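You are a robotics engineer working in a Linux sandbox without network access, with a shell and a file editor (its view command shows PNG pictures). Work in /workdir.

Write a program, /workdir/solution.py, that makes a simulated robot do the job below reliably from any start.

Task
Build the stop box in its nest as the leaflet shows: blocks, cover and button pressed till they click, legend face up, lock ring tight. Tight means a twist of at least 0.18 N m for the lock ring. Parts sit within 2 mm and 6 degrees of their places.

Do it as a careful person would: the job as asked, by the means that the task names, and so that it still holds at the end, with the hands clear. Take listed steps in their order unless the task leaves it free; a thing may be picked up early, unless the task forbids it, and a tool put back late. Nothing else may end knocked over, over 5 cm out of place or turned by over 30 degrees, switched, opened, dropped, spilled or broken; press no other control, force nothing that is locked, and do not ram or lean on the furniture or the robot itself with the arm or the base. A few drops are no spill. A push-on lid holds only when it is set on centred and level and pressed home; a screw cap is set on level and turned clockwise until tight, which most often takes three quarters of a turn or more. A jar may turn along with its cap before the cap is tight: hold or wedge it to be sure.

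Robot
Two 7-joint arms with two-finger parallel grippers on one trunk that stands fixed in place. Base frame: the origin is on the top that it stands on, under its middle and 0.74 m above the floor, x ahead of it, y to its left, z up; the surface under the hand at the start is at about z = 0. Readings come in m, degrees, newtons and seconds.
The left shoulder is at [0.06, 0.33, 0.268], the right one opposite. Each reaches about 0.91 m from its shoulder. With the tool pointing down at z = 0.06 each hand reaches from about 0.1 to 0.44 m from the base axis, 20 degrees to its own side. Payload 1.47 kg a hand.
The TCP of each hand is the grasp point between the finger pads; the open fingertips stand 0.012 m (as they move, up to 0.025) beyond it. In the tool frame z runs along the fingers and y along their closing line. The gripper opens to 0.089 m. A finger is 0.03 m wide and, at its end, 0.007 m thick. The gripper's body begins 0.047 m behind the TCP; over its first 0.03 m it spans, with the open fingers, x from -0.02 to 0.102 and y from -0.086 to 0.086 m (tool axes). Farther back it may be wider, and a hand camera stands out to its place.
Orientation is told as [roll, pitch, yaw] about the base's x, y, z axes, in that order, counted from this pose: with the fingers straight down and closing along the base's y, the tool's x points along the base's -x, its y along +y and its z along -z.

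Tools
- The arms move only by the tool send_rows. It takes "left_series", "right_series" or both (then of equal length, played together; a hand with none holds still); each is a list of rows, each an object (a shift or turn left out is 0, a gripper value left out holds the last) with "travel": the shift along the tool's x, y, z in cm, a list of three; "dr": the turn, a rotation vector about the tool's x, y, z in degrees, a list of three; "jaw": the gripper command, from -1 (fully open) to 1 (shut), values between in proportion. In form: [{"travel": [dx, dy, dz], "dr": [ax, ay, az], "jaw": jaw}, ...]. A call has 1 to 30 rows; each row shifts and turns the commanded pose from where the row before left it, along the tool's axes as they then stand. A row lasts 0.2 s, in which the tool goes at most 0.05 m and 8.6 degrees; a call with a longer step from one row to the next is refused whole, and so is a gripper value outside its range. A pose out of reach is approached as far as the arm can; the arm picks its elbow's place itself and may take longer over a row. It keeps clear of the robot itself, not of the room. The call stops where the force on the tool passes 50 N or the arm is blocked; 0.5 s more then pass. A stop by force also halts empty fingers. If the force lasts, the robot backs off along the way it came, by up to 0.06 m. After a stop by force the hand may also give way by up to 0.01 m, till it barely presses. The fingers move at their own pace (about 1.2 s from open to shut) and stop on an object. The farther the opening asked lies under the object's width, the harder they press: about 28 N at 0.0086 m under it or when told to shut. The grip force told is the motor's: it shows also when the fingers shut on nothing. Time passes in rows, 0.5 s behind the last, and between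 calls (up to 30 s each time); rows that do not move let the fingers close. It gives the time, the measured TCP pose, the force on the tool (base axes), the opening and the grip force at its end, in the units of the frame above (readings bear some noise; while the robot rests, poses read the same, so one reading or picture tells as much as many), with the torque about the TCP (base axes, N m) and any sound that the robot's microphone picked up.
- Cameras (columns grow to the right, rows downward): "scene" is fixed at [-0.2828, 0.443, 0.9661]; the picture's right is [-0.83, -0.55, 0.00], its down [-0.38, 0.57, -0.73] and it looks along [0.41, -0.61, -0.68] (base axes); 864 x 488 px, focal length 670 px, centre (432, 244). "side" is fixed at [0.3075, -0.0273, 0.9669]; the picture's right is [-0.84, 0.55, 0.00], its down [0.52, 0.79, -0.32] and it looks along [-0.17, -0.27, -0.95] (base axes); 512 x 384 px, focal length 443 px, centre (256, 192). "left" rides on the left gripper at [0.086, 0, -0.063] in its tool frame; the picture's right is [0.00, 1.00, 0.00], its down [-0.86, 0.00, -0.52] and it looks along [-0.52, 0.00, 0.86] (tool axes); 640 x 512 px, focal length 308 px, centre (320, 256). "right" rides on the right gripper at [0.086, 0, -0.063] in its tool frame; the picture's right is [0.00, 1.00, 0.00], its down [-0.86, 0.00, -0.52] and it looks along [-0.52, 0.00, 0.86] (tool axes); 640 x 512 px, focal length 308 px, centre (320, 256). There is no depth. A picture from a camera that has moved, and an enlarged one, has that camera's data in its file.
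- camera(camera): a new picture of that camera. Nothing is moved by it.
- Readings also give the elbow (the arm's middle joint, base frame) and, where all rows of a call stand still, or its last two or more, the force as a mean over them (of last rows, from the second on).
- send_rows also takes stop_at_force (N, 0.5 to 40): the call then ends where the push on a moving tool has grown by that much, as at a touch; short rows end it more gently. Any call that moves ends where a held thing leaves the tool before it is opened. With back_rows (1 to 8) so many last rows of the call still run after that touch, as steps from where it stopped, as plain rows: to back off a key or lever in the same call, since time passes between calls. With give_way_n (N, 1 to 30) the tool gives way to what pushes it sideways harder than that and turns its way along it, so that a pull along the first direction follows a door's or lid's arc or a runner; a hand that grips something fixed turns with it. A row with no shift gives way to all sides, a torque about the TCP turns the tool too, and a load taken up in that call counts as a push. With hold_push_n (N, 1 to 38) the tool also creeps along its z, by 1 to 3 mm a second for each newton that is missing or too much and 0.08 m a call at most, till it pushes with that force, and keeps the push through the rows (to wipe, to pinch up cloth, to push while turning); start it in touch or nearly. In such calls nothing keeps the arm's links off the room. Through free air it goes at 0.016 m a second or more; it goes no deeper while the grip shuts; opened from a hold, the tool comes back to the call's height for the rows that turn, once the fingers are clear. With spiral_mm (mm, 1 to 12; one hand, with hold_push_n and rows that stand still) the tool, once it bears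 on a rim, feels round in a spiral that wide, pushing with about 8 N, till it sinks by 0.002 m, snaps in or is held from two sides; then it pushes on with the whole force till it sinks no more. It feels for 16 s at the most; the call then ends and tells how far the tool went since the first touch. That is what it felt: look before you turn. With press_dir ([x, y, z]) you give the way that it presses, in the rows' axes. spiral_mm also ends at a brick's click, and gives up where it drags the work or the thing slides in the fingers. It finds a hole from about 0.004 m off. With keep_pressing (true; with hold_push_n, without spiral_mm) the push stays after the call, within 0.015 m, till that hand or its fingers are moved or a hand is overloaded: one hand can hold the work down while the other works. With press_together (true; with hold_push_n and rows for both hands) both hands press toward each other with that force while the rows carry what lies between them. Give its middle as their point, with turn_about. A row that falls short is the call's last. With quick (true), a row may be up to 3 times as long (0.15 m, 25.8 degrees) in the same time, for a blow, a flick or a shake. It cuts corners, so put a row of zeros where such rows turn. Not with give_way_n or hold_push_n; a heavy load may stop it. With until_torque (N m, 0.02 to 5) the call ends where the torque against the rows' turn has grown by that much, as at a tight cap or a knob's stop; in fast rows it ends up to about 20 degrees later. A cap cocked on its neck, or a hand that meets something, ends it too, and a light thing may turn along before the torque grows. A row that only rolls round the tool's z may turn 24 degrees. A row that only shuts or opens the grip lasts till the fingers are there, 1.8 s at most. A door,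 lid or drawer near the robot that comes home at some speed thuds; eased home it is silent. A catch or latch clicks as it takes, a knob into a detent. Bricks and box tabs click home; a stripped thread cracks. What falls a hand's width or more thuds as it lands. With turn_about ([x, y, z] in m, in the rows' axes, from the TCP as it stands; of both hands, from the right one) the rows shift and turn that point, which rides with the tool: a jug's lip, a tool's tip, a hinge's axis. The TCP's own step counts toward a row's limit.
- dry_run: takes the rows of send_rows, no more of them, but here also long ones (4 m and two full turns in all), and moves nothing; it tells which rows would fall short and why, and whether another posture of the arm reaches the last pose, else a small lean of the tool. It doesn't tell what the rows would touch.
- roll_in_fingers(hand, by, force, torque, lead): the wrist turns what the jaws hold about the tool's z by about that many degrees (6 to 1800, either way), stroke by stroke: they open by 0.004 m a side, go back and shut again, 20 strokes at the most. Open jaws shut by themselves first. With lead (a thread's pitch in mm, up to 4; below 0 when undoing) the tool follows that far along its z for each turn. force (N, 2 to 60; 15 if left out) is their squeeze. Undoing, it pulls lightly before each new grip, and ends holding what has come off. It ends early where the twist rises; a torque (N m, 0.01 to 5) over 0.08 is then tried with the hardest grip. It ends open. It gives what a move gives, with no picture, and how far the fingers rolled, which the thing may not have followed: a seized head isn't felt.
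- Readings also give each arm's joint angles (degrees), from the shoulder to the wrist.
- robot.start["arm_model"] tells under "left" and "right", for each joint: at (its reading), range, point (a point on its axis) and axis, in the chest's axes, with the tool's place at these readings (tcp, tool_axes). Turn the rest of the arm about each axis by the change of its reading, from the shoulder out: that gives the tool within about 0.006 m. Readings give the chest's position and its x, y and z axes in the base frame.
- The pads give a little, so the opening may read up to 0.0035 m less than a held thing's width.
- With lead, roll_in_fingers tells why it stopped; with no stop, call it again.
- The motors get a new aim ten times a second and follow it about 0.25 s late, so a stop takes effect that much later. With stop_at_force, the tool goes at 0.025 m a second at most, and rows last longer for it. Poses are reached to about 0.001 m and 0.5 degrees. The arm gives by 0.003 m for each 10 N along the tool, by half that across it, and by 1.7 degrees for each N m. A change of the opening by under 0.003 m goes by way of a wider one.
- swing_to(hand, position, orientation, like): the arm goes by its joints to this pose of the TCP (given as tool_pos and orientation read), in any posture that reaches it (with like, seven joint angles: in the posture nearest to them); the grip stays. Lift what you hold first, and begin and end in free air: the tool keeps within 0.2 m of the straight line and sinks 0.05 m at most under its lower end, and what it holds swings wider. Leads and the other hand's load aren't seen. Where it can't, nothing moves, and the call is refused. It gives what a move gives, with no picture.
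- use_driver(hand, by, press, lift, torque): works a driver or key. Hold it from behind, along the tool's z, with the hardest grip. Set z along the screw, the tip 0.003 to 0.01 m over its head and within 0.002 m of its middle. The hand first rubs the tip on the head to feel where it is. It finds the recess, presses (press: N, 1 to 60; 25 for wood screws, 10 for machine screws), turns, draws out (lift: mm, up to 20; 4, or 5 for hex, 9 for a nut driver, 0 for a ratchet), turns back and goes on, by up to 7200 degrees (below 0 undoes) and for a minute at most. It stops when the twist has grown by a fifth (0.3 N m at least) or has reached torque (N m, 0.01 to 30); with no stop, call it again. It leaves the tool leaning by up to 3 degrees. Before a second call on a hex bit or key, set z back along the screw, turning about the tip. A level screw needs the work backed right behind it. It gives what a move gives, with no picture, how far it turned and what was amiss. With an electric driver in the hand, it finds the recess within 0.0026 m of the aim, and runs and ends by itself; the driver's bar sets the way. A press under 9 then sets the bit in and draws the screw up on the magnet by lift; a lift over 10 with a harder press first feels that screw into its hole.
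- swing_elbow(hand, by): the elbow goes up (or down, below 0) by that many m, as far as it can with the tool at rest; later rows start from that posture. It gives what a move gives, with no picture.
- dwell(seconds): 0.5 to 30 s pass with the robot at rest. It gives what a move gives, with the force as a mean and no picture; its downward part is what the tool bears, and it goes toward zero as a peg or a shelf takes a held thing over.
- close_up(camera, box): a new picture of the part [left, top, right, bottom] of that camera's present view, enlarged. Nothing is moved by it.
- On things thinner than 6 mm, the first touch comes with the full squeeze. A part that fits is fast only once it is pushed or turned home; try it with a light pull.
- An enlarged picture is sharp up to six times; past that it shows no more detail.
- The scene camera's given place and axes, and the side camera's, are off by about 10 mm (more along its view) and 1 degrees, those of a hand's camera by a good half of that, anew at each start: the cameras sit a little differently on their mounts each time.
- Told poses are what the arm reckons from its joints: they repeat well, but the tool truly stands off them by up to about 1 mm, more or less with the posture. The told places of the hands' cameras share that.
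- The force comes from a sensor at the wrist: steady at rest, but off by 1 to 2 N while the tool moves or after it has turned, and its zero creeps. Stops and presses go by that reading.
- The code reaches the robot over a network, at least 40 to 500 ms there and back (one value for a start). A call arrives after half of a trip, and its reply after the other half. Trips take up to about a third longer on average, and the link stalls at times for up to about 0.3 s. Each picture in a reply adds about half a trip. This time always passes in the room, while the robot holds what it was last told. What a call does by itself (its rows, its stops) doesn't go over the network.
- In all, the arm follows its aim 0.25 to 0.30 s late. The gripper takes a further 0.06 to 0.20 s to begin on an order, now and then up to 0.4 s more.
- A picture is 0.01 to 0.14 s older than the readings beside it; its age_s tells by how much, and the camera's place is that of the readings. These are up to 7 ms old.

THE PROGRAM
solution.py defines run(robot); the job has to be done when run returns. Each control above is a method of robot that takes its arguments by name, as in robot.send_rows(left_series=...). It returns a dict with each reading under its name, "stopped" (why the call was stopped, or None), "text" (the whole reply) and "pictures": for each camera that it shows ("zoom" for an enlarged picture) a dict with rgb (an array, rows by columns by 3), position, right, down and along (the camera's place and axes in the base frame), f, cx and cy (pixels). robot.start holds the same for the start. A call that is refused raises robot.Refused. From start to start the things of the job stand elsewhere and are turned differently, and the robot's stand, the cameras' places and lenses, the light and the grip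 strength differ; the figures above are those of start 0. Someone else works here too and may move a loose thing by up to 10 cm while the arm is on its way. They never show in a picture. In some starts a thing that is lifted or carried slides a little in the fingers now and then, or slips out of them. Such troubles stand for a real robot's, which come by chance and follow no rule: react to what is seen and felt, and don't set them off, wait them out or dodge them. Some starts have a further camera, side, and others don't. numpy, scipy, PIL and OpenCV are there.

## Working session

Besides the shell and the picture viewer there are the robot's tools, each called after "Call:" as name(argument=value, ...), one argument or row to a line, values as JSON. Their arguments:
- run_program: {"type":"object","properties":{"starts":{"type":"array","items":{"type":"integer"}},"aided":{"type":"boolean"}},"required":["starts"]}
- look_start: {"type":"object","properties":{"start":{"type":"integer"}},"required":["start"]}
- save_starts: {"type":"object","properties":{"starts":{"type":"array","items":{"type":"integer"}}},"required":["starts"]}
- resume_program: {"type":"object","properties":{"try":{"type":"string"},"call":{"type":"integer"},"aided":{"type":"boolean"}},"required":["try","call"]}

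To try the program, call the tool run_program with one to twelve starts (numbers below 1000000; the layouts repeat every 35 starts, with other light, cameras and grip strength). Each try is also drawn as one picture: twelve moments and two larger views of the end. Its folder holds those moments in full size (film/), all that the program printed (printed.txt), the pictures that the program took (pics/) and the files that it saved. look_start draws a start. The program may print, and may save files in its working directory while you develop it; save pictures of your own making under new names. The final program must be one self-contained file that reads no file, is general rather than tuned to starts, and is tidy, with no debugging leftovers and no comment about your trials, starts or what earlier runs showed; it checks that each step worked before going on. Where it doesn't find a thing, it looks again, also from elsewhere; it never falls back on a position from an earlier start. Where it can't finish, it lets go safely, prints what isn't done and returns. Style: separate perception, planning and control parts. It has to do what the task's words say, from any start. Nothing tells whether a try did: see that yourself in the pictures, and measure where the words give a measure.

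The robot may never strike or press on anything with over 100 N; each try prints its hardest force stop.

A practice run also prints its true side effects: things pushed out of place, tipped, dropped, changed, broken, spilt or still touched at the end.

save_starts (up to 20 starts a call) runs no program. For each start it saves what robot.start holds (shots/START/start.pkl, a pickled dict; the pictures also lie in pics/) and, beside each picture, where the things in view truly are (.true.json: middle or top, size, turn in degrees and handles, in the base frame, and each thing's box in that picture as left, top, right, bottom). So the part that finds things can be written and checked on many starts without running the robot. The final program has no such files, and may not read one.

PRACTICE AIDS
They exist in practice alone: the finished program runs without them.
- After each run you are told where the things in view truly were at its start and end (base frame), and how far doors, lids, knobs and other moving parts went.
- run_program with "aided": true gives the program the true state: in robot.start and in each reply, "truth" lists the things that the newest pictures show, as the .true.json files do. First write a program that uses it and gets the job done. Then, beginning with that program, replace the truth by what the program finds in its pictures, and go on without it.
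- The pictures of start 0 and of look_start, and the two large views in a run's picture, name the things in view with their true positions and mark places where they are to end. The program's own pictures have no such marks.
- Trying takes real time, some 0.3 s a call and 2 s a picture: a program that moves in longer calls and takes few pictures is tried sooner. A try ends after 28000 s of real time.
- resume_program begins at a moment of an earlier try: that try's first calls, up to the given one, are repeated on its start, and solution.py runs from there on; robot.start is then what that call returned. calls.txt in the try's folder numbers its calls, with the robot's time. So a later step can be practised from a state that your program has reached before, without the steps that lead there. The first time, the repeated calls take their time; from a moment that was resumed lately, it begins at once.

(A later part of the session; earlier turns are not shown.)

```bash
cd /workdir; wc -l src/*.py; cat dev/build.sh; cat src/00_head.py src/10_shapes.py src/20_view.py src/25_kinds.py
```

```text
  125 src/00_head.py
  151 src/10_shapes.py
  224 src/20_view.py
  130 src/25_kinds.py
   99 src/30_find.py
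   42 src/35_room.py
  150 src/36_measure.py
  195 src/37_locate.py
   67 src/40_chain.py
  247 src/45_plan.py
  141 src/50_arm.py
  265 src/60_hands.py
  238 src/70_job.py
 2074 total
#!/bin/bash
# build.sh [final | tail.py]
cd /workdir
if [ "$1" = final ]; then cat src/[0-9]*.py | grep -v '  #D$' > solution.py; else cat src/[0-9]*.py dev/log.py $1 > solution.py; fi
python3 -m py_compile solution.py
"""Builds the emergency stop box in its nest.

Lengths are in mm and angles in degrees; only the class Arm speaks the robot's units.
A pose is a 4 x 4 matrix, in the base frame unless its name says otherwise.
"""
import heapq
import re
from collections import Counter
from dataclasses import dataclass
from functools import cached_property, partial
from itertools import combinations, product
from operator import itemgetter

import cv2
import numpy as np
from scipy import ndimage
from scipy.optimize import linear_sum_assignment
from scipy.spatial import ConvexHull, cKDTree
from scipy.spatial.transform import Rotation

SCORE = itemgetter(0)  # of a pair that begins with its score


# ======================================================================================
# Geometry
# ======================================================================================

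def shift(x=0.0, y=0.0, z=0.0):
    pose = np.eye(4)
    pose[:3, 3] = x, y, z
    return pose


def turn(x=0.0, y=0.0, z=0.0):
    """The turn given by a rotation vector."""
    pose = np.eye(4)
    pose[:3, :3] = cv2.Rodrigues(np.radians([x, y, z]))[0]
    return pose


def motion(vector):
    """A shift followed by a turn, from six numbers."""
    return shift(*vector[:3]) @ turn(*vector[3:6])


def inverse(pose):
    back = np.eye(4)
    back[:3, :3] = pose[:3, :3].T
    back[:3, 3] = -pose[:3, :3].T @ pose[:3, 3]
    return back


def moved(pose, points):
    return np.asarray(points, float) @ pose[:3, :3].T + pose[:3, 3]


def turn_between(first, second):
    """The rotation vector from one pose to another, in the axes of the first."""
    return Rotation.from_matrix(first[:3, :3].T @ second[:3, :3]).as_rotvec(degrees=True)


def angle_between(first, second):
    return np.linalg.norm(turn_between(first, second))


def distance(first, second):
    return np.linalg.norm(first[:3, 3] - second[:3, 3])


def apart(first, second):
    """The distance of two points as seen from above."""
    return np.hypot(first[0] - second[0], first[1] - second[1])


def blend(first, second, share):
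    between = first @ turn(*turn_between(first, second) * share)
    between[:3, 3] += (second[:3, 3] - first[:3, 3]) * share
    return between


def heading(pose):
    return np.degrees(np.arctan2(pose[1, 0], pose[0, 0]))


def lean(pose):
    """How far a pose's z axis is from straight up."""
    return np.degrees(np.arccos(np.clip(pose[2, 2], -1, 1)))


def wrap(angle, period=360):
    return (angle + period / 2) % period - period / 2


def box(xs, ys, zs, chamfer=0.0):
    """The corners of a box, given by its two limits along each axis."""
    corners = np.array([(x, y, z) for x in xs for y in ys for z in zs], float)
    if not chamfer:
        return corners
    inward = np.sign(corners.mean(0) - corners) * chamfer
    return np.vstack([corners + inward * (1 - axis) for axis in np.eye(3)])


def lathe(*profile, sides=48):
    """The corners of a body round the z axis, from (radius, height) pairs."""
    angles = np.linspace(0, 2 * np.pi, sides, endpoint=False)
    return np.array([(r * np.cos(a), r * np.sin(a), z) for r, z in profile for a in angles])


def at_height(pose, height):
    return shift(z=height - pose[2, 3]) @ pose


def stood(pose):
    """The nearest pose that stands upright on the table."""
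    return shift(*pose[:2, 3]) @ turn(z=heading(pose))


POINT_DOWN = turn(y=180)


def hand_at(x, y, z, side, tilt=0.0):
    """The tool pointing down with its camera toward side; a tilt leans the wrist the camera's way."""
    return shift(x, y, z) @ turn(z=side) @ turn(y=tilt) @ turn(z=180) @ POINT_DOWN


# ======================================================================================
# Shapes of the parts and of the hand
# ======================================================================================

class Solid:
    """A union of convex pieces that tells which of its edges an eye sees.

    Blank pieces hide edges but have none of their own. Marks are further edges, each a closed or
    open line of points with the direction that it faces. A bore is given by its two rims.
    """

    def __init__(self, pieces, blanks=(), marks=(), bore=(), creases=False, spacing=1.5):
        self.pieces = list(pieces) + list(blanks)
        self.bore = bore
        self.corners = np.vstack(self.pieces)
        self.middle = (self.corners.min(0) + self.corners.max(0)) / 2
        self.radius = np.linalg.norm(self.corners - self.middle, axis=1).max()
        hulls = [ConvexHull(piece) for piece in self.pieces]
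        self.planes = [np.unique(hull.equations.round(6), axis=0) for hull in hulls]
        lines = [line for hull in hulls[:len(pieces)] for line in self._hull_edges(hull, creases)]
        for points, facing in marks:
            points = np.asarray(points, float)
            lines += [(a, b, facing, facing, True) for a, b in zip(points, points[1:])]
        samples = []
        for a, b, left, right, sharp in lines:
            length = np.linalg.norm(b - a)
            count = int(round(length / spacing + 0.2))
            samples += [np.r_[a + (b - a) * (i + 0.5) / count, (b - a) / length, left, right, sharp]
                        for i in range(count)]
        self.samples = np.array(samples).reshape(-1, 13)

    @staticmethod
    def _hull_edges(hull, creases):
        for face, neighbours in enumerate(hull.neighbors):
            for other in neighbours[neighbours > face]:
                left, right = hull.equations[[face, other], :3]
                if left @ right < 0.9999:
                    a, b = hull.points[np.intersect1d(hull.simplices[face], hull.simplices[other])]
                    yield a, b, left, right, creases and left @ right < 0.6

    @cached_property
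    def cloud(self):
        """Points that fill the solid."""
        points = [self.corners]
        for piece, planes in zip(self.pieces, self.planes):
            steps = [slice(low + 0.1, high - 0.1, 1j * (2 + (high - low) // 5))
                     for low, high in zip(piece.min(0), piece.max(0))]
            grid = np.mgrid[tuple(steps)].reshape(3, -1).T
            points.append(grid[(grid @ planes[:, :3].T + planes[:, 3]).max(1) < 0])
        return np.vstack(points)

    def crossed(self, points, eye):
        """For each line of sight: whether the solid lies before the point, and whether behind it."""
        before, behind = np.zeros((2, len(points)), bool)
        for planes in self.planes:
            height = points @ planes[:, :3].T + planes[:, 3] + 0.05
            slope = (eye - points) @ planes[:, :3].T + 1e-12
            reach = -height / slope
            enter = np.where(slope < 0, reach, -np.inf).max(1)
            leave = np.where(slope > 0, reach, np.inf).min(1)
            before |= (enter < leave) & (leave > 0)
            behind |= (enter < leave) & (leave <= 0)
        return before, behind

    def edges(self, eye):
        """Points on the visible edges, their directions, their outward normals, which are outline."""
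        points, along, left, right = (self.samples[:, i:i + 3] for i in (0, 3, 6, 9))
        sight = eye - points
        sight /= np.linalg.norm(sight, axis=1, keepdims=True)
        faces = np.stack([(left * sight).sum(1), (right * sight).sum(1)])
        contour = faces.prod(0) < 0
        chosen = np.flatnonzero(contour | (faces.min(0) > 0.15) & (self.samples[:, 12] > 0))
        before, behind = self.crossed(points[chosen], eye)
        chosen, behind = chosen[~before], behind[~before]
        return points[chosen], along[chosen], (left + right)[chosen], contour[chosen] & ~behind


UP = (0, 0, 1)


def circle(radius, height):
    points = lathe((radius, height))
    return np.vstack([points, points[:1]])


def along_x(points):
    return moved(turn(y=90), points)


def rim_marks():
    """The edges of the base's rim: the inner ones, and the outer ones as seen from across the base."""
    marks = []
    for wall in (turn(z=angle) for angle in (0, 90, 180, 270)):
        for ends in ((-28, -13), (13, 28)):
            marks.append((moved(wall, [(31.15, y, 36) for y in ends]), UP))
            marks.append((moved(wall, [(34.15, y, 36) for y in ends]), moved(wall, (-0.93, 0, -0.37))))
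    return marks


def slot_marks():
    """The sides of the slot, on both faces of its wall and across the rim."""
    marks = []
    for y in (-10, 10):
        marks += [([(31, y, 20), (31, y, 35)], (-1, 0, 0)), ([(34, y, 20), (34, y, 35)], (1, 0, 0)),
                  ([(31, y, 36), (34, y, 36)], UP)]
    return marks


# Each part stands on z = 0 of its own frame. The base's frame lies on the table under its middle,
# with x toward the slot; the gland's lies under its groove, with x toward its nose.
BLOCK = Solid([box((-6.05, 6.05), (-17.1, 17.1), (0, 40.4), 1.1)], blanks=[box((-2.5, 2.5), (-4, 4), (39, 44))])
GLAND = Solid([box((-4.7, -1.7), (-13.1, 13.1), (0, 20.7)), box((1.7, 4.7), (-13.1, 13.1), (0, 20.7)),
               along_x(lathe((11.65, 4.7), (11.65, 21), sides=6) @ turn(z=30)[:3, :3]) + (0, 0, 10.1),
               along_x(lathe((8.7, 21), (8.7, 26), (3.7, 29.2), sides=32)) + (0, 0, 10.1)],
              blanks=[box((-1.8, 1.8), (-9.7, 9.7), (0, 20.7))], creases=True)
COVER = Solid([box((-34.15, 34.15), (-34.15, 34.15), (5.2, 33.4), 1.5),
               lathe((11.1, 33.4), (11.1, 45.6), (10.1, 47), sides=32)],
              blanks=[lathe((5, 47), (5, 61), sides=12)])
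LEGEND = Solid([lathe((28.7, 0), (29.25, 0.55), (29.25, 2.35), (28.7, 2.9), sides=72)],
               bore=(circle(11.3, 0), circle(11.3, 2.9)))
RING = Solid([lathe((16.1, 0), (16.1, 10))], marks=[(circle(12.4, 10), UP), (circle(12.4, 0), (0, 0, -1))],
             bore=(circle(10, 0), circle(10, 10)), creases=True)
BUTTON = Solid([lathe((20.2, 12.5), (20.2, 21.5), (15, 26.5), (8, 27.7), (2, 28), sides=64),
                lathe((10.4, 0), (10.4, 12.5), sides=32)])
WALLS = [moved(turn(z=angle), box((31, 34.5), (-34.5, 34.5), (6, 36))) for angle in (0, 90, 180, 270)]
NEST = Solid([box((-55.35, 55.35), (-55.35, 55.35), (0, 6))],
             blanks=[*WALLS, box((-40, 40), (-40, 40), (6, 16))], spacing=3)
STAND = Solid([], blanks=[box((-28, 28), (-28, 28), (0, 7)), lathe((16, 7), (16, 16), sides=12),
                          lathe((11, 16), (11, 22), sides=12)])
RIM = Solid([], blanks=[box((-30, 30), (-30, 30), (6, 7))], marks=rim_marks(), spacing=2)
SLOT = Solid([], blanks=[box((-30, 30), (-30, 30), (6, 7))], marks=slot_marks(), spacing=1)
TRUNK = Solid([], blanks=[lathe((50, 0), (50, 62), sides=24), box((-60, 78), (-26, 26), (100, 127)),
                          lathe((20, 0), (20, 600), sides=12)])

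FULL_GAP = 88.7
CAMERA_MOUNT = shift(86, 0, -63) @ turn(y=-31.16) @ turn(z=90)


def fingertip(gap):
    """How far the fingertips stand beyond the TCP: they swing on links of 55 mm."""
    return np.sqrt(55 ** 2 - (35.47 - (FULL_GAP - gap) / 2) ** 2) - 31.04


def fingers(gap):
    """The two fingers in the tool's frame."""
    tip, inner = fingertip(gap), gap / 2
    one = [box((-14.5, 14.5), (inner, inner + 6), (tip - 37, tip)),
           box((-16, 16), (inner + 5, inner + 12), (tip - 45, tip - 16)),
           box((-18, 18), (inner + 3, inner + 24), (tip - 80, tip - 38))]
    return Solid([], blanks=one + [piece * (1, -1, 1) for piece in one])

# ======================================================================================
# Perception: pictures, and fitting shapes to their edges
# ======================================================================================

BRIGHTNESS = np.full((1, 3), 0.577, np.float32)
HUE = np.array([(1, -1, 0), (0.5, 0.5, -1), (0.12, 0.12, 0.12)], np.float32)


TABLE, RED, GREEN, YELLOW, GREY, WHITE, SHADE, OTHER, HIDDEN, DARK = range(10)


def tints(picture):
    """How bright each pixel is, how pale (against green) and how warm, as logarithms."""
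    red, green, blue = np.moveaxis(np.log(picture + 8), -1, 0)
    return green, red + blue - 2 * green, red - blue


def commonest(first, second):
    counts, firsts, seconds = np.histogram2d(first, second, 120, ((-0.8, 0.4), (-0.6, 0.6)))
    row, column = np.unravel_index(ndimage.gaussian_filter(counts, 2).argmax(), counts.shape)
    return firsts[row:row + 2].mean(), seconds[column:column + 2].mean()


class Camera:
    """What has been learnt of a hand's camera: how it sits on the hand, and how it shows colours."""

    def __init__(self):
        self.mount = CAMERA_MOUNT
        self.calibrated = False
        self.table_tint = self.contrast = None

    def learn_colours(self, views):
        """Notes the tint of the green table, and how far that is from the tint of white things."""
        bright, pale, warm = tints(np.vstack([view.smooth[::2, ::2].reshape(-1, 3) for view in views]))
        brightest = bright + pale / 2 > np.percentile(bright + pale / 2, 93)
        white = commonest(pale[brightest], warm[brightest])
        greenish = (pale < white[0] - 0.09) & (np.abs(warm - white[1]) < 0.15)
        self.table_tint = commonest(pale[greenish], warm[greenish])
        self.contrast = np.clip(white[0] - self.table_tint[0], 0.12, 0.3)

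    def colour_classes(self, picture, shadow_width):
        """Names each pixel's colour, relative to the table around it: that undoes wide shadows."""
        bright, pale, warm = tints(picture)
        pale, warm = (pale - self.table_tint[0]) / self.contrast, (warm - self.table_tint[1]) / self.contrast
        likely = (np.abs(pale + 0.45) < 0.95) & (np.abs(warm) < 0.55)
        bright = bright - (np.median(bright[likely]) if likely.any() else bright.mean())
        weight = ndimage.uniform_filter(likely + 0.005, shadow_width)
        bright, pale, warm = (layer - ndimage.uniform_filter(layer * likely, shadow_width) / weight
                              for layer in (bright, pale, warm))
        grey = (np.abs(pale - 1.4) < 0.85) & (np.abs(warm - 0.3) < 1)
        table = (np.abs(pale) < 0.9) & (np.abs(warm) < 0.7)
        tests = {RED: (pale > 1.6) & (warm > 1.6), GREEN: (pale < -0.8) & (np.abs(warm) < -0.6 * pale),
                 YELLOW: (pale < 1.2) & (warm > np.clip(1.15 - 2 * bright, 0.8, 2.2)),
                 WHITE: grey & (bright > 0.2), DARK: grey & (bright < -0.15) & (warm < 0.33), GREY: grey,
                 SHADE: table & (bright < -0.27), TABLE: table}
        return np.select(list(tests.values()), list(tests), OTHER).astype(np.uint8)


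class View:
    """A picture from a hand's camera, with the pose of the tool and the gap of the fingers."""

    def __init__(self, picture, tool, gap, camera):
        self.rgb = np.asarray(picture["rgb"])
        self.smooth = cv2.GaussianBlur(self.rgb.astype(np.float32), (0, 0), 1.0)
        self.size = np.array(self.rgb.shape[1::-1])
        self.focal = picture["f"]
        self.centre = np.array([picture["cx"], picture["cy"]]) - 0.5
        self.tool, self.gap, self.camera = tool, gap, camera
        self.fingers = fingers(gap)

    @property
    def pose(self):
        return self.tool @ self.camera.mount

    def pixels(self, in_camera):
        return self.centre + self.focal * in_camera[..., :2] / np.maximum(in_camera[..., 2:], 1.0)

    def project(self, points):
        return self.pixels(moved(inverse(self.pose), points))

    def on_level(self, pixels, height):
        """Where the lines of sight through pixels meet a level plane."""
        flat = (np.asarray(pixels, float) - self.centre) / self.focal
        rays = np.concatenate([flat, np.ones_like(flat[..., :1])], -1) @ self.pose[:3, :3].T
        return self.pose[:3, 3] + rays * (height - self.pose[2, 3]) / np.minimum(rays[..., 2:], -1e-6)

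    def scale(self, point):
        """Pixels to a millimetre at a point."""
        return self.focal / max(moved(inverse(self.pose), point)[2], 1.0)

    def inside(self, pixels, margin=3):
        return ((pixels >= margin) & (pixels < self.size - margin)).all(-1)

    @cached_property
    def colours(self):
        colours = self.camera.colour_classes(self.smooth, int(60 * self.focal / self.pose[2, 3]))
        colours[grown(self.silhouette(self.fingers, self.tool), 12)] = HIDDEN
        return colours

    def silhouette(self, solid, pose, corner=(0, 0), size=None, zoom=1.0):
        """The pixels that a solid covers, in the whole picture or in a window of it."""
        place = inverse(self.pose) @ pose

        def filled(*pieces):
            mask = np.zeros((self.size if size is None else size)[::-1], np.uint8)
            for piece in pieces:
                pixels = np.round((self.pixels(moved(place, piece)) * zoom - corner) * 16).astype(np.int32)
                cv2.fillConvexPoly(mask, cv2.convexHull(pixels), 1, cv2.LINE_8, 4)
            return mask > 0

        mask = filled(*solid.pieces)
        return mask & ~(filled(solid.bore[0]) & filled(solid.bore[1])) if solid.bore else mask

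    def edges(self, solid, pose, screens=()):
        """The edges of a solid that this view shows; screens are (solid, pose) pairs that hide."""
        eye = self.pose[:3, 3]
        points, along, outward, outline = solid.edges(moved(inverse(pose), eye))
        world = moved(pose, points)
        pixels = self.project(world)
        seen = self.inside(pixels)
        for screen, place in [(self.fingers, self.tool), *screens]:
            back = inverse(place)
            seen &= ~screen.crossed(moved(back, world), moved(back, eye))[0]
        step = self.project(moved(pose, points + 0.1 * along)) - pixels
        normals = step[:, ::-1] * (1, -1) / (np.linalg.norm(step, axis=1, keepdims=True) + 1e-9)
        away = self.project(moved(pose, points + 0.1 * outward)) - pixels
        normals *= np.where((normals * away).sum(1) < 0, -1, 1)[:, None]
        return Edges(points[seen], pixels[seen], normals[seen], outline[seen], seen.mean() if len(seen) else 0)


@dataclass
class Edges:
    points: np.ndarray
    pixels: np.ndarray
    normals: np.ndarray
    outline: np.ndarray
    share_seen: float


def grown(mask, pixels):
    return cv2.distanceTransform((~mask).view(np.uint8), cv2.DIST_L2, 3) <= pixels


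def closed(mask, pixels):
    return ~grown(~grown(mask, pixels), pixels)


def sample(image, pixels):
    flat = pixels.reshape(len(pixels), -1, 2).astype(np.float32)
    values = cv2.remap(image, flat[..., 0], flat[..., 1], cv2.INTER_LINEAR, borderMode=cv2.BORDER_REPLICATE)
    return values.reshape(pixels.shape[:-1] + image.shape[2:])


def edge_strengths(view, edges, offsets, channels):
    """The change of colour across each edge, at these offsets along its normal."""
    steps = np.r_[offsets[0] - 1, offsets[0] - 0.5, offsets, offsets[-1] + 0.5, offsets[-1] + 1]
    across = edges.normals[:, None, None] * steps[:, None, None]
    beside = edges.normals[:, None, None, ::-1] * (1, -1) * np.array([-2.0, 0, 2])[:, None]
    profile = sample(view.smooth, edges.pixels[:, None, None] + across + beside).mean(2) @ channels.T
    return np.linalg.norm(profile[:, 4:] - profile[:, :-4], axis=2)


def find_edges(view, edges, reach, channels):
    """The offset of the clearest edge within reach pixels of each expected one, and whether there is one."""
    offsets = np.arange(-np.ceil(reach) - 1, np.ceil(reach) + 1.1, 0.5)
    strength = edge_strengths(view, edges, offsets, channels)
    peak = (strength[:, 1:-1] >= strength[:, :-2]) & (strength[:, 1:-1] >= strength[:, 2:])
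    best = (peak * strength[:, 1:-1] * np.exp(-(offsets[1:-1] / (reach + 1)) ** 2)).argmax(1)
    rows = np.arange(len(best))
    before, top, after = (strength[rows, best + i] for i in range(3))
    fraction = np.clip(0.5 * (before - after) / (before - 2 * top + after - 1e-9), -0.5, 0.5)
    return offsets[best + 1] + 0.5 * fraction, peak[rows, best] & (top > 4)


@dataclass
class Sight:
    """A solid in a view; place gives its pose in the camera's frame from the unknowns of a fit."""
    view: View
    solid: Solid
    place: object
    channels: np.ndarray
    screens: tuple = ()
    slack: float = 0.12


def fit_edges(sights, spread, reaches, start=None):
    """Finds the unknowns that lay the solids' edges on those of the pictures.

    spread is how far each unknown is expected from zero, reaches how far (mm) edges are sought in each
    round. Returns the unknowns and, for each sight, the share of its edges that were met.
    """
    spread = np.asarray(spread, float)
    unknowns = np.zeros(len(spread)) if start is None else np.array(start, float)

    def measure(sight, reach):
        pose = sight.view.pose @ sight.place(unknowns)
        edges = sight.view.edges(sight.solid, pose, sight.screens)
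        if len(edges.points) < 8:
            return None
        scale = sight.view.scale(moved(pose, sight.solid.middle))
        offsets, found = find_edges(sight.view, edges, reach * scale, sight.channels)
        return sight, edges, offsets, found, scale

    for reach in reaches:
        slopes, misses = [np.zeros((0, len(spread)))], [np.zeros(0)]
        for sight, edges, offsets, found, scale in filter(None, (measure(sight, reach) for sight in sights)):
            tolerance = max(reach * scale / 3, sight.slack * scale, 0.5)
            nudged = [sight.view.pixels(moved(sight.place(unknowns + nudge), edges.points)) - edges.pixels
                      for nudge in 0.01 * np.eye(len(spread))]
            slopes.append((nudged * edges.normals).sum(2).T[found] / 0.01 / tolerance)
            misses.append(offsets[found] / tolerance)
        slopes, misses, step = np.vstack(slopes), np.concatenate(misses), np.zeros(len(spread))
        for _ in range(15):
            weighted = slopes.T * 0.25 / (1 + (misses - slopes @ step) ** 2)
            step = np.linalg.solve(weighted @ slopes + np.diag(spread ** -2.0),
                                   weighted @ misses - unknowns / spread ** 2)
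        unknowns = unknowns + step
    shares = []
    for sight in sights:
        target = measure(sight, 0.6)
        shares.append(np.mean(target[3] & (np.abs(target[2]) < 0.35 * target[4] + 0.5)) if target else 0.0)
    return unknowns, shares


# ======================================================================================
# The things of the job
# ======================================================================================

@dataclass
class Grip:
    """How a part is held to fit it: where the fingertips go and to which side the camera stands, in its frame."""
    tips: tuple
    side: float
    width: float

    @property
    def tool(self):
        return hand_at(*self.tips, self.side) @ shift(z=-fingertip(self.width))


@dataclass
class Faces:
    """Two opposite faces by which a part can be moved. Their frame lies midway, with y from one to the other."""
    frame: np.ndarray
    width: float
    size: tuple

    @cached_property
    def points(self):
        x, z = np.mgrid[-0.45:0.45:7j, -0.45:0.45:7j].reshape(2, -1)
        return moved(self.frame, np.c_[x * self.size[0], 0 * x, z * self.size[1]])


def diameters(height, width, size):
    return [Faces(shift(z=height) @ turn(z=angle), width, size) for angle in range(0, 180, 15)]


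@dataclass(eq=False)
class Kind:
    """A kind of thing: how it looks and how it is held."""
    name: str
    solid: Solid
    colours: tuple = ()  # the main one first
    channels: np.ndarray = None
    period: int = 0  # the least turn about its z axis that leaves its shape the same; 0 for a round one
    grips: tuple = ()
    faces: tuple = ()
    flip: np.ndarray = None  # a half turn that leaves its outline about the same
    rolls: tuple = (np.eye(4),)  # other turns that hardly change its outline
    marks: tuple = ()  # points that look dark and tell its sides apart, the ways they face, and the marks' width
    lettered: bool = False
    thin: bool = False
    steady: float = 6  # the lean from which it safely settles upright
    supports: tuple = (0,)  # the heights at which it may be laid out

    def period_at(self, pose):
        """The least turn on the table that leaves it the same as it lies."""
        return self.period if abs(pose[2, 2]) > 0.999 else 360

    def alike(self, pose):
        """The poses in which it fills the same space."""
        return [pose @ turn(z=angle) for angle in range(0, 360, self.period or 15)]

    def turn_between(self, first, second):
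        """The angle between two poses, leaving out turns that do not change its outline."""
        return min(angle_between(first, pose) for side in (second, second @ self.flip) for pose in self.alike(side))


@dataclass(eq=False)
class Thing:
    kind: Kind
    pose: np.ndarray
    exact: bool = False  # whether the pose was measured from several sides

    @property
    def middle(self):
        return moved(self.pose, self.kind.solid.middle)

    @property
    def cloud(self):
        return moved(self.pose, self.kind.solid.cloud)


def flip_at(height):
    return shift(z=2 * height) @ turn(x=180)


def spots(xs, ys, z, facing=UP):
    points = np.array([(x, y, z) for x in xs for y in ys], float)
    return points, np.tile(facing, (len(points), 1))


def round_spots(radius, height):
    points = lathe((radius, height), sides=16)
    return points, points * (1, 1, 0) / radius + (0, 0, 0.3)


def marks(width, *groups):
    return *(np.vstack(column) for column in zip(*groups)), width


BLOCK_TRAITS = dict(
    grips=[Grip((7, 0, 31), 0, 34)],
    faces=[Faces(shift(z=20), 34, (12, 40)), Faces(shift(z=20) @ turn(z=90), 12, (34, 40))],
    flip=flip_at(20.2),
    marks=marks(0, spots((-1, 1), (-2, 2), 44), *(spots([2.5 * way], (-2, 0, 2), 42, (way, 0, 0)) for way in (1, -1)),
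                *(spots((-1.2, 0, 1.2), [4 * way], 42, (0, way, 0)) for way in (1, -1))))
KINDS = {kind.name: kind for kind in (
    Kind("nest", NEST, (WHITE, GREY, DARK), HUE, 90),
    Kind("stand", STAND, (DARK,)),
    Kind("rim", RIM, channels=BRIGHTNESS),
    Kind("slot", SLOT, channels=BRIGHTNESS),
    Kind("red block", BLOCK, (RED,), HUE, 180, **BLOCK_TRAITS),
    Kind("green block", BLOCK, (GREEN,), HUE, 180, **BLOCK_TRAITS),
    Kind("gland", GLAND, (DARK, GREY, SHADE), BRIGHTNESS, 360,
         grips=[Grip((21.5, 0, 3.5), side, 23.1) for side in (180, 0)],
         faces=[Faces(shift(z=10.3), 26, (9, 20)), Faces(shift(8, 0, 10.3) @ turn(x=90), 20.5, (25, 11)),
                Faces(shift(12.2, 0, 10.1) @ turn(z=90), 33.8, (7, 7))],
         rolls=[shift(z=10.25) @ turn(x=angle) @ shift(z=-10.25) for angle in range(0, 180, 15)],
         flip=flip_at(10.25), marks=marks(1.5, spots((-1.9, 1.9), range(-8, 9, 2), 0, (0, 0, -1)))),
    Kind("cover", COVER, (YELLOW,), HUE, 90,
         grips=[Grip((0, 0, 14), 0, 68)], faces=[Faces(shift(z=20) @ turn(z=angle), 68, (40, 26)) for angle in (0, 90)],
         flip=flip_at(19.3), marks=marks(0, round_spots(11.1, 41))),
    Kind("legend", LEGEND, (YELLOW,), HUE, 0,
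         grips=[Grip((0, 0, -1.5), 0, 58)], faces=diameters(1.5, 58, (6, 3)), flip=flip_at(1.45), supports=(16, 0),
         lettered=True, thin=True, steady=78,
         marks=marks(1.5, spots(range(-15, 16, 2), (20.5, 22), 2.9), spots(range(-9, 10, 2), (-21.5, -18.5), 2.9))),
    Kind("ring", RING, (DARK, GREY, SHADE), BRIGHTNESS, 0,
         grips=[Grip((0, 0, 3), 0, 32.8)], faces=diameters(5, 32.8, (5, 10)), flip=flip_at(5)),
    Kind("button", BUTTON, (RED,), HUE, 0,
         grips=[Grip((0, 0, 10), 0, 39.6)], faces=diameters(17, 39.6, (5, 9)),
         flip=flip_at(17.5), marks=marks(11, spots((-2, 2), (-2, 2), 0, (0, 0, -1)))))}
```

```bash
cd /workdir; cat src/70_job.py
```

```text
# ======================================================================================
# Control: the steps of the leaflet
# ======================================================================================

def round_about(*radii):
    """Offsets to try one after another: the middle, then rings round it."""
    return [(0, 0)] + [(radius * np.cos(angle), radius * np.sin(angle))
                       for radius in radii for angle in np.radians([180, 0, 120, 240, 60, 300])]


@dataclass
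class Seat:
    """Where a part goes, in the frame of the box, and how it is brought there."""
    kind: Kind
    pose: np.ndarray
    side: float  # toward which the hand's camera is to stand; None if the part may not be turned for that
    clear: float  # the height over the seat from which the part is aimed
    short_by: float  # a part that stops higher than this over the seat has caught on an edge
    opening: float  # the gap of the fingers as they let go
    lowest: float = -2  # the height over the seat down to which the hand feels for it


class Assembly:
    """Fits the parts one by one."""
    POCKETS = -16.2, 0, 16.2
    TIGHT = 0.25  # N m

    def __init__(self, hands, nest):
        self.hands, self.arm = hands, hands.arms["right"]
        self.box = nest
        self.outward = self.arm.chain.bearing(nest) - heading(nest)
        self.landmark = Thing(KINDS["rim"], np.eye(4))
        self.clicks_due = 0
        self.presses = []

    def steps(self):
        """What fits each of the parts, in their order."""
        return [partial(self.fit_block, pocket=pocket) for pocket in self.POCKETS] + [
            self.fit_gland, self.fit_cover, self.fit_legend, self.fit_ring, self.fit_button]

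    def place(self, seat):
        """Brings a part onto its seat, wherever it lies or falls on the way; returns it as it sits."""
        hands = self.hands
        for _ in range(16):
            try:
                if hands.load:
                    hands.put_aside()
                thing = hands.find(Thing(seat.kind, self.box @ seat.pose))
                if is_at(thing, self.box @ seat.pose):
                    hands.planner.loose.remove(thing)
                elif hands.pick_up(thing, self.box @ seat.pose if seat.side is None else None):
                    thing = self.set_in(seat)
                else:
                    continue
                hands.planner.fixed.append(thing)
                return thing
            except Mishap as mishap:
                print(f"Trying again: {mishap}.")
                note("MISHAP", mishap)  #D
        raise Unfinished(f"the {seat.kind.name} could not be fitted")

    def set_in(self, seat):
        """Puts the carried part on its seat, lets go and sees that it stays there."""
        hands, pose = self.hands, seat.pose
        if seat.side is not None:
            pose = min(seat.kind.alike(pose), key=lambda pose: abs(wrap(heading(hands.load.tool_for(pose)) - seat.side)))
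        if not hands.travel(shift(z=seat.clear + 15) @ hands.load.tool_for(self.box @ pose)):
            raise Mishap("the hand did not get over the box")
        if not any(self.insert(seat, pose, round_about(*radii)) for radii in ([0.75], [1.4], [1, 2])):
            raise Mishap(f"the {seat.kind.name} did not go in")
        hands.release(seat.opening)
        hands.rise(seat.clear + 10)
        thing = Thing(seat.kind, self.box @ pose)
        if not self.sees(thing):
            hands.astray.append(thing)
            raise Mishap(f"the {seat.kind.name} is not seen on its seat")
        return thing

    def sees(self, thing):
        view = self.arm.look(thing.middle, 50)
        log_truth(self.hands, thing.kind, thing.pose)  #D
        return sits_there(view, thing, screens(self.hands.planner.fixed, thing))

    def aim_at(self, pose, clear):
        """Holds the part a clear height over a pose, and finds from a picture where the tool has to go."""
        hands, load = self.hands, self.hands.load
        hands.move(shift(z=clear) @ load.tool_for(self.box @ pose), step=5, stop_at_force=4)
        view = self.arm.look(moved(self.box @ pose, (0, 0, 0.5 * clear + load.kind.solid.middle[2])), 58)
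        held = measure_in_hand(view, load.kind, load.held)
        if held is None:
            load.upright = False
            raise Mishap(f"the {load.kind.name} does not sit in the fingers as it should")
        load.held = held
        landmark = Thing(self.landmark.kind, self.box @ self.landmark.pose)
        parts = [thing for thing in hands.planner.fixed if thing.kind.grips] + [Thing(load.kind, view.tool @ held)]
        self.box = measure_box(view, landmark, screens(parts, landmark)) @ inverse(self.landmark.pose)
        log_truth(hands, load.kind, view.tool @ held)  #D
        return load.tool_for(self.box @ pose)

    def insert(self, seat, pose, offsets):
        """Lowers the part; where it catches on an edge, it is tried a little beside. Tells whether it went in."""
        hands, arm, tool = self.hands, self.arm, self.aim_at(pose, seat.clear)
        clicks = self.clicks()
        for offset in offsets:
            goal = tool @ shift(*offset)
            hands.move(at_height(goal, arm.aim[2, 3]))
            hands.move(shift(z=seat.lowest) @ goal, step=2, stop_at_force=3)
            note("insert", np.array(offset), "short by %.1f" % (arm.pose[2, 3] - tool[2, 3]))  #D
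            if arm.pose[2, 3] < tool[2, 3] + seat.short_by:
                return True
            arm.rest()
            if self.clicks() > clicks:
                return True
            hands.rise(3)
        hands.move(shift(z=seat.clear) @ goal, step=15)
        return False

    def clicks(self):
        """How many parts have been heard to click home and have stayed there."""
        return self.arm.sounds.count("snap") - self.arm.sounds.count("pop")

    def all_clicked(self):
        return self.clicks() >= self.clicks_due

    def click_home(self, tips, gap):
        """Presses on the last part till it has clicked, and on earlier ones if one of them has sprung out."""
        self.clicks_due += 1
        self.presses.append((tips, gap))
        self.press_till_clicked()

    def press_till_clicked(self):
        for forces in ((2, 3, 3, 4, 4, 6, 8), (4, 8, 12, 16, 22)):
            for tips, gap in reversed(self.presses):
                if not self.all_clicked():
                    self.press(self.box @ tips @ shift(z=-fingertip(gap) - 1), gap, forces)
        if not self.all_clicked():
            raise Unfinished("a part does not click home")

    def press(self, touch, gap, forces):
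        hands, arm, above = self.hands, self.arm, shift(z=6) @ touch
        if distance(arm.aim, above) > 70 or angle_between(arm.aim, above) > 15:
            if not hands.travel(shift(z=25) @ touch, gap):
                raise Unfinished("the hand did not get over the box")
        arm.set_gap(gap)
        arm.follow(at_height(above, arm.aim[2, 3]), above, step=10)
        for force in forces:
            arm.follow(shift(z=-12) @ touch, step=1, stop_at_force=force)
            note("press", force, "at %.1f" % (arm.pose[2, 3] - touch[2, 3]))  #D
            if self.all_clicked():
                break
        hands.rise(30)

    def fit_block(self, kind, pocket):
        self.place(Seat(kind, shift(pocket, 0, 10), side=0, clear=48, short_by=3.5, opening=44))
        self.click_home(hand_at(pocket + 7, 0, 51, 0), 14)

    def fit_gland(self, kind):
        self.place(Seat(kind, shift(32.5, 0, 14.5), side=None, clear=44, short_by=5, opening=38))

    def fit_cover(self, kind):
        self.place(Seat(kind, shift(z=29), side=self.outward, clear=30, short_by=3.5, opening=84))
        self.landmark, self.presses = Thing(kind, shift(z=29)), []
        self.click_home(hand_at(0, 0, 62, self.outward + wrap(45 - self.outward, 90)), 62)

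    def fit_legend(self, kind):
        self.place(Seat(kind, shift(z=62), side=None, clear=34, short_by=6, opening=70))

    def fit_ring(self, kind):
        ring = self.place(Seat(kind, shift(z=74), side=self.outward, clear=24, short_by=1.5, opening=44, lowest=-4))
        self.screw_ring()
        ring.pose = at_height(ring.pose, 65)
        if not self.sees(ring):
            raise Unfinished("the lock ring is not down on the legend")
        self.press_till_clicked()

    def round_ring(self, height, wrist):
        """Brings the open fingers round the ring, with the wrist joint at about that angle."""
        tool = hand_at(*self.box[:2, 3], height + fingertip(33), self.arm.chain.bearing(self.box) - wrist)
        if not (self.hands.travel(shift(z=25) @ tool, 44) and self.arm.follow(tool, step=5, stop_at_force=5)):
            raise Unfinished("the fingers did not get round the ring")

    def screw_ring(self):
        """Runs the ring down its thread in light strokes, then tightens it."""
        arm, height = self.arm, 77.0
        self.round_ring(height, -108)
        for stroke in range(16):
            start = arm.aim
            arm.set_gap(29)
            free = arm.roll(216, 24, sink=0.1, until_torque=0.08)
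            height = max(height - 0.9, 68.5)
            arm.set_gap(44)
            if not free or stroke > 11:
                self.round_ring(height, 0)
                if self.tighten():
                    self.hands.rise(50)
                    return
                self.round_ring(height, -108)
            else:
                arm.roll(-216, 24)
                arm.follow(at_height(start, height + fingertip(33)))
        raise Unfinished("the lock ring did not get tight")

    def tighten(self):
        """Turns the ring slowly with the hardest grip; tells whether the twist rose enough."""
        arm = self.arm
        slack = arm.twist
        arm.set_gap(0)
        arm.roll(45, 1.5, until_torque=0.18)
        for _ in range(14):
            if arm.twist - slack > self.TIGHT:
                break
            arm.roll(1.5, 1.5)
        twist = arm.twist
        arm.set_gap(44)
        note("tighten", slack, twist, arm.twist)  #D
        return twist - (slack + arm.twist) / 2 > 0.21

    def fit_button(self, kind):
        button = self.place(Seat(kind, shift(z=79), side=self.outward, clear=25, short_by=6, opening=52, lowest=3))
        self.click_home(hand_at(0, 0, 107, self.outward), 0)
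        self.arm.set_gap(FULL_GAP)
        if not self.sees(button):
            raise Unfinished("the button is not down on its seat")


def run(robot):
    hands = Hands(robot)
    left_to_do = ["red block", "green block", "red block", "gland", "cover", "legend", "ring", "button"]
    try:
        hands.start()
        assembly = Assembly(hands, hands.survey([KINDS[name] for name in left_to_do]))
        for fit in assembly.steps():
            note("STEP", left_to_do[0])  #D
            fit(KINDS[left_to_do[0]])
            del left_to_do[0]
    except Unfinished as trouble:
        print(f"Stopped: {trouble}. Not done: {', '.join(left_to_do)}.")
    hands.withdraw()
```

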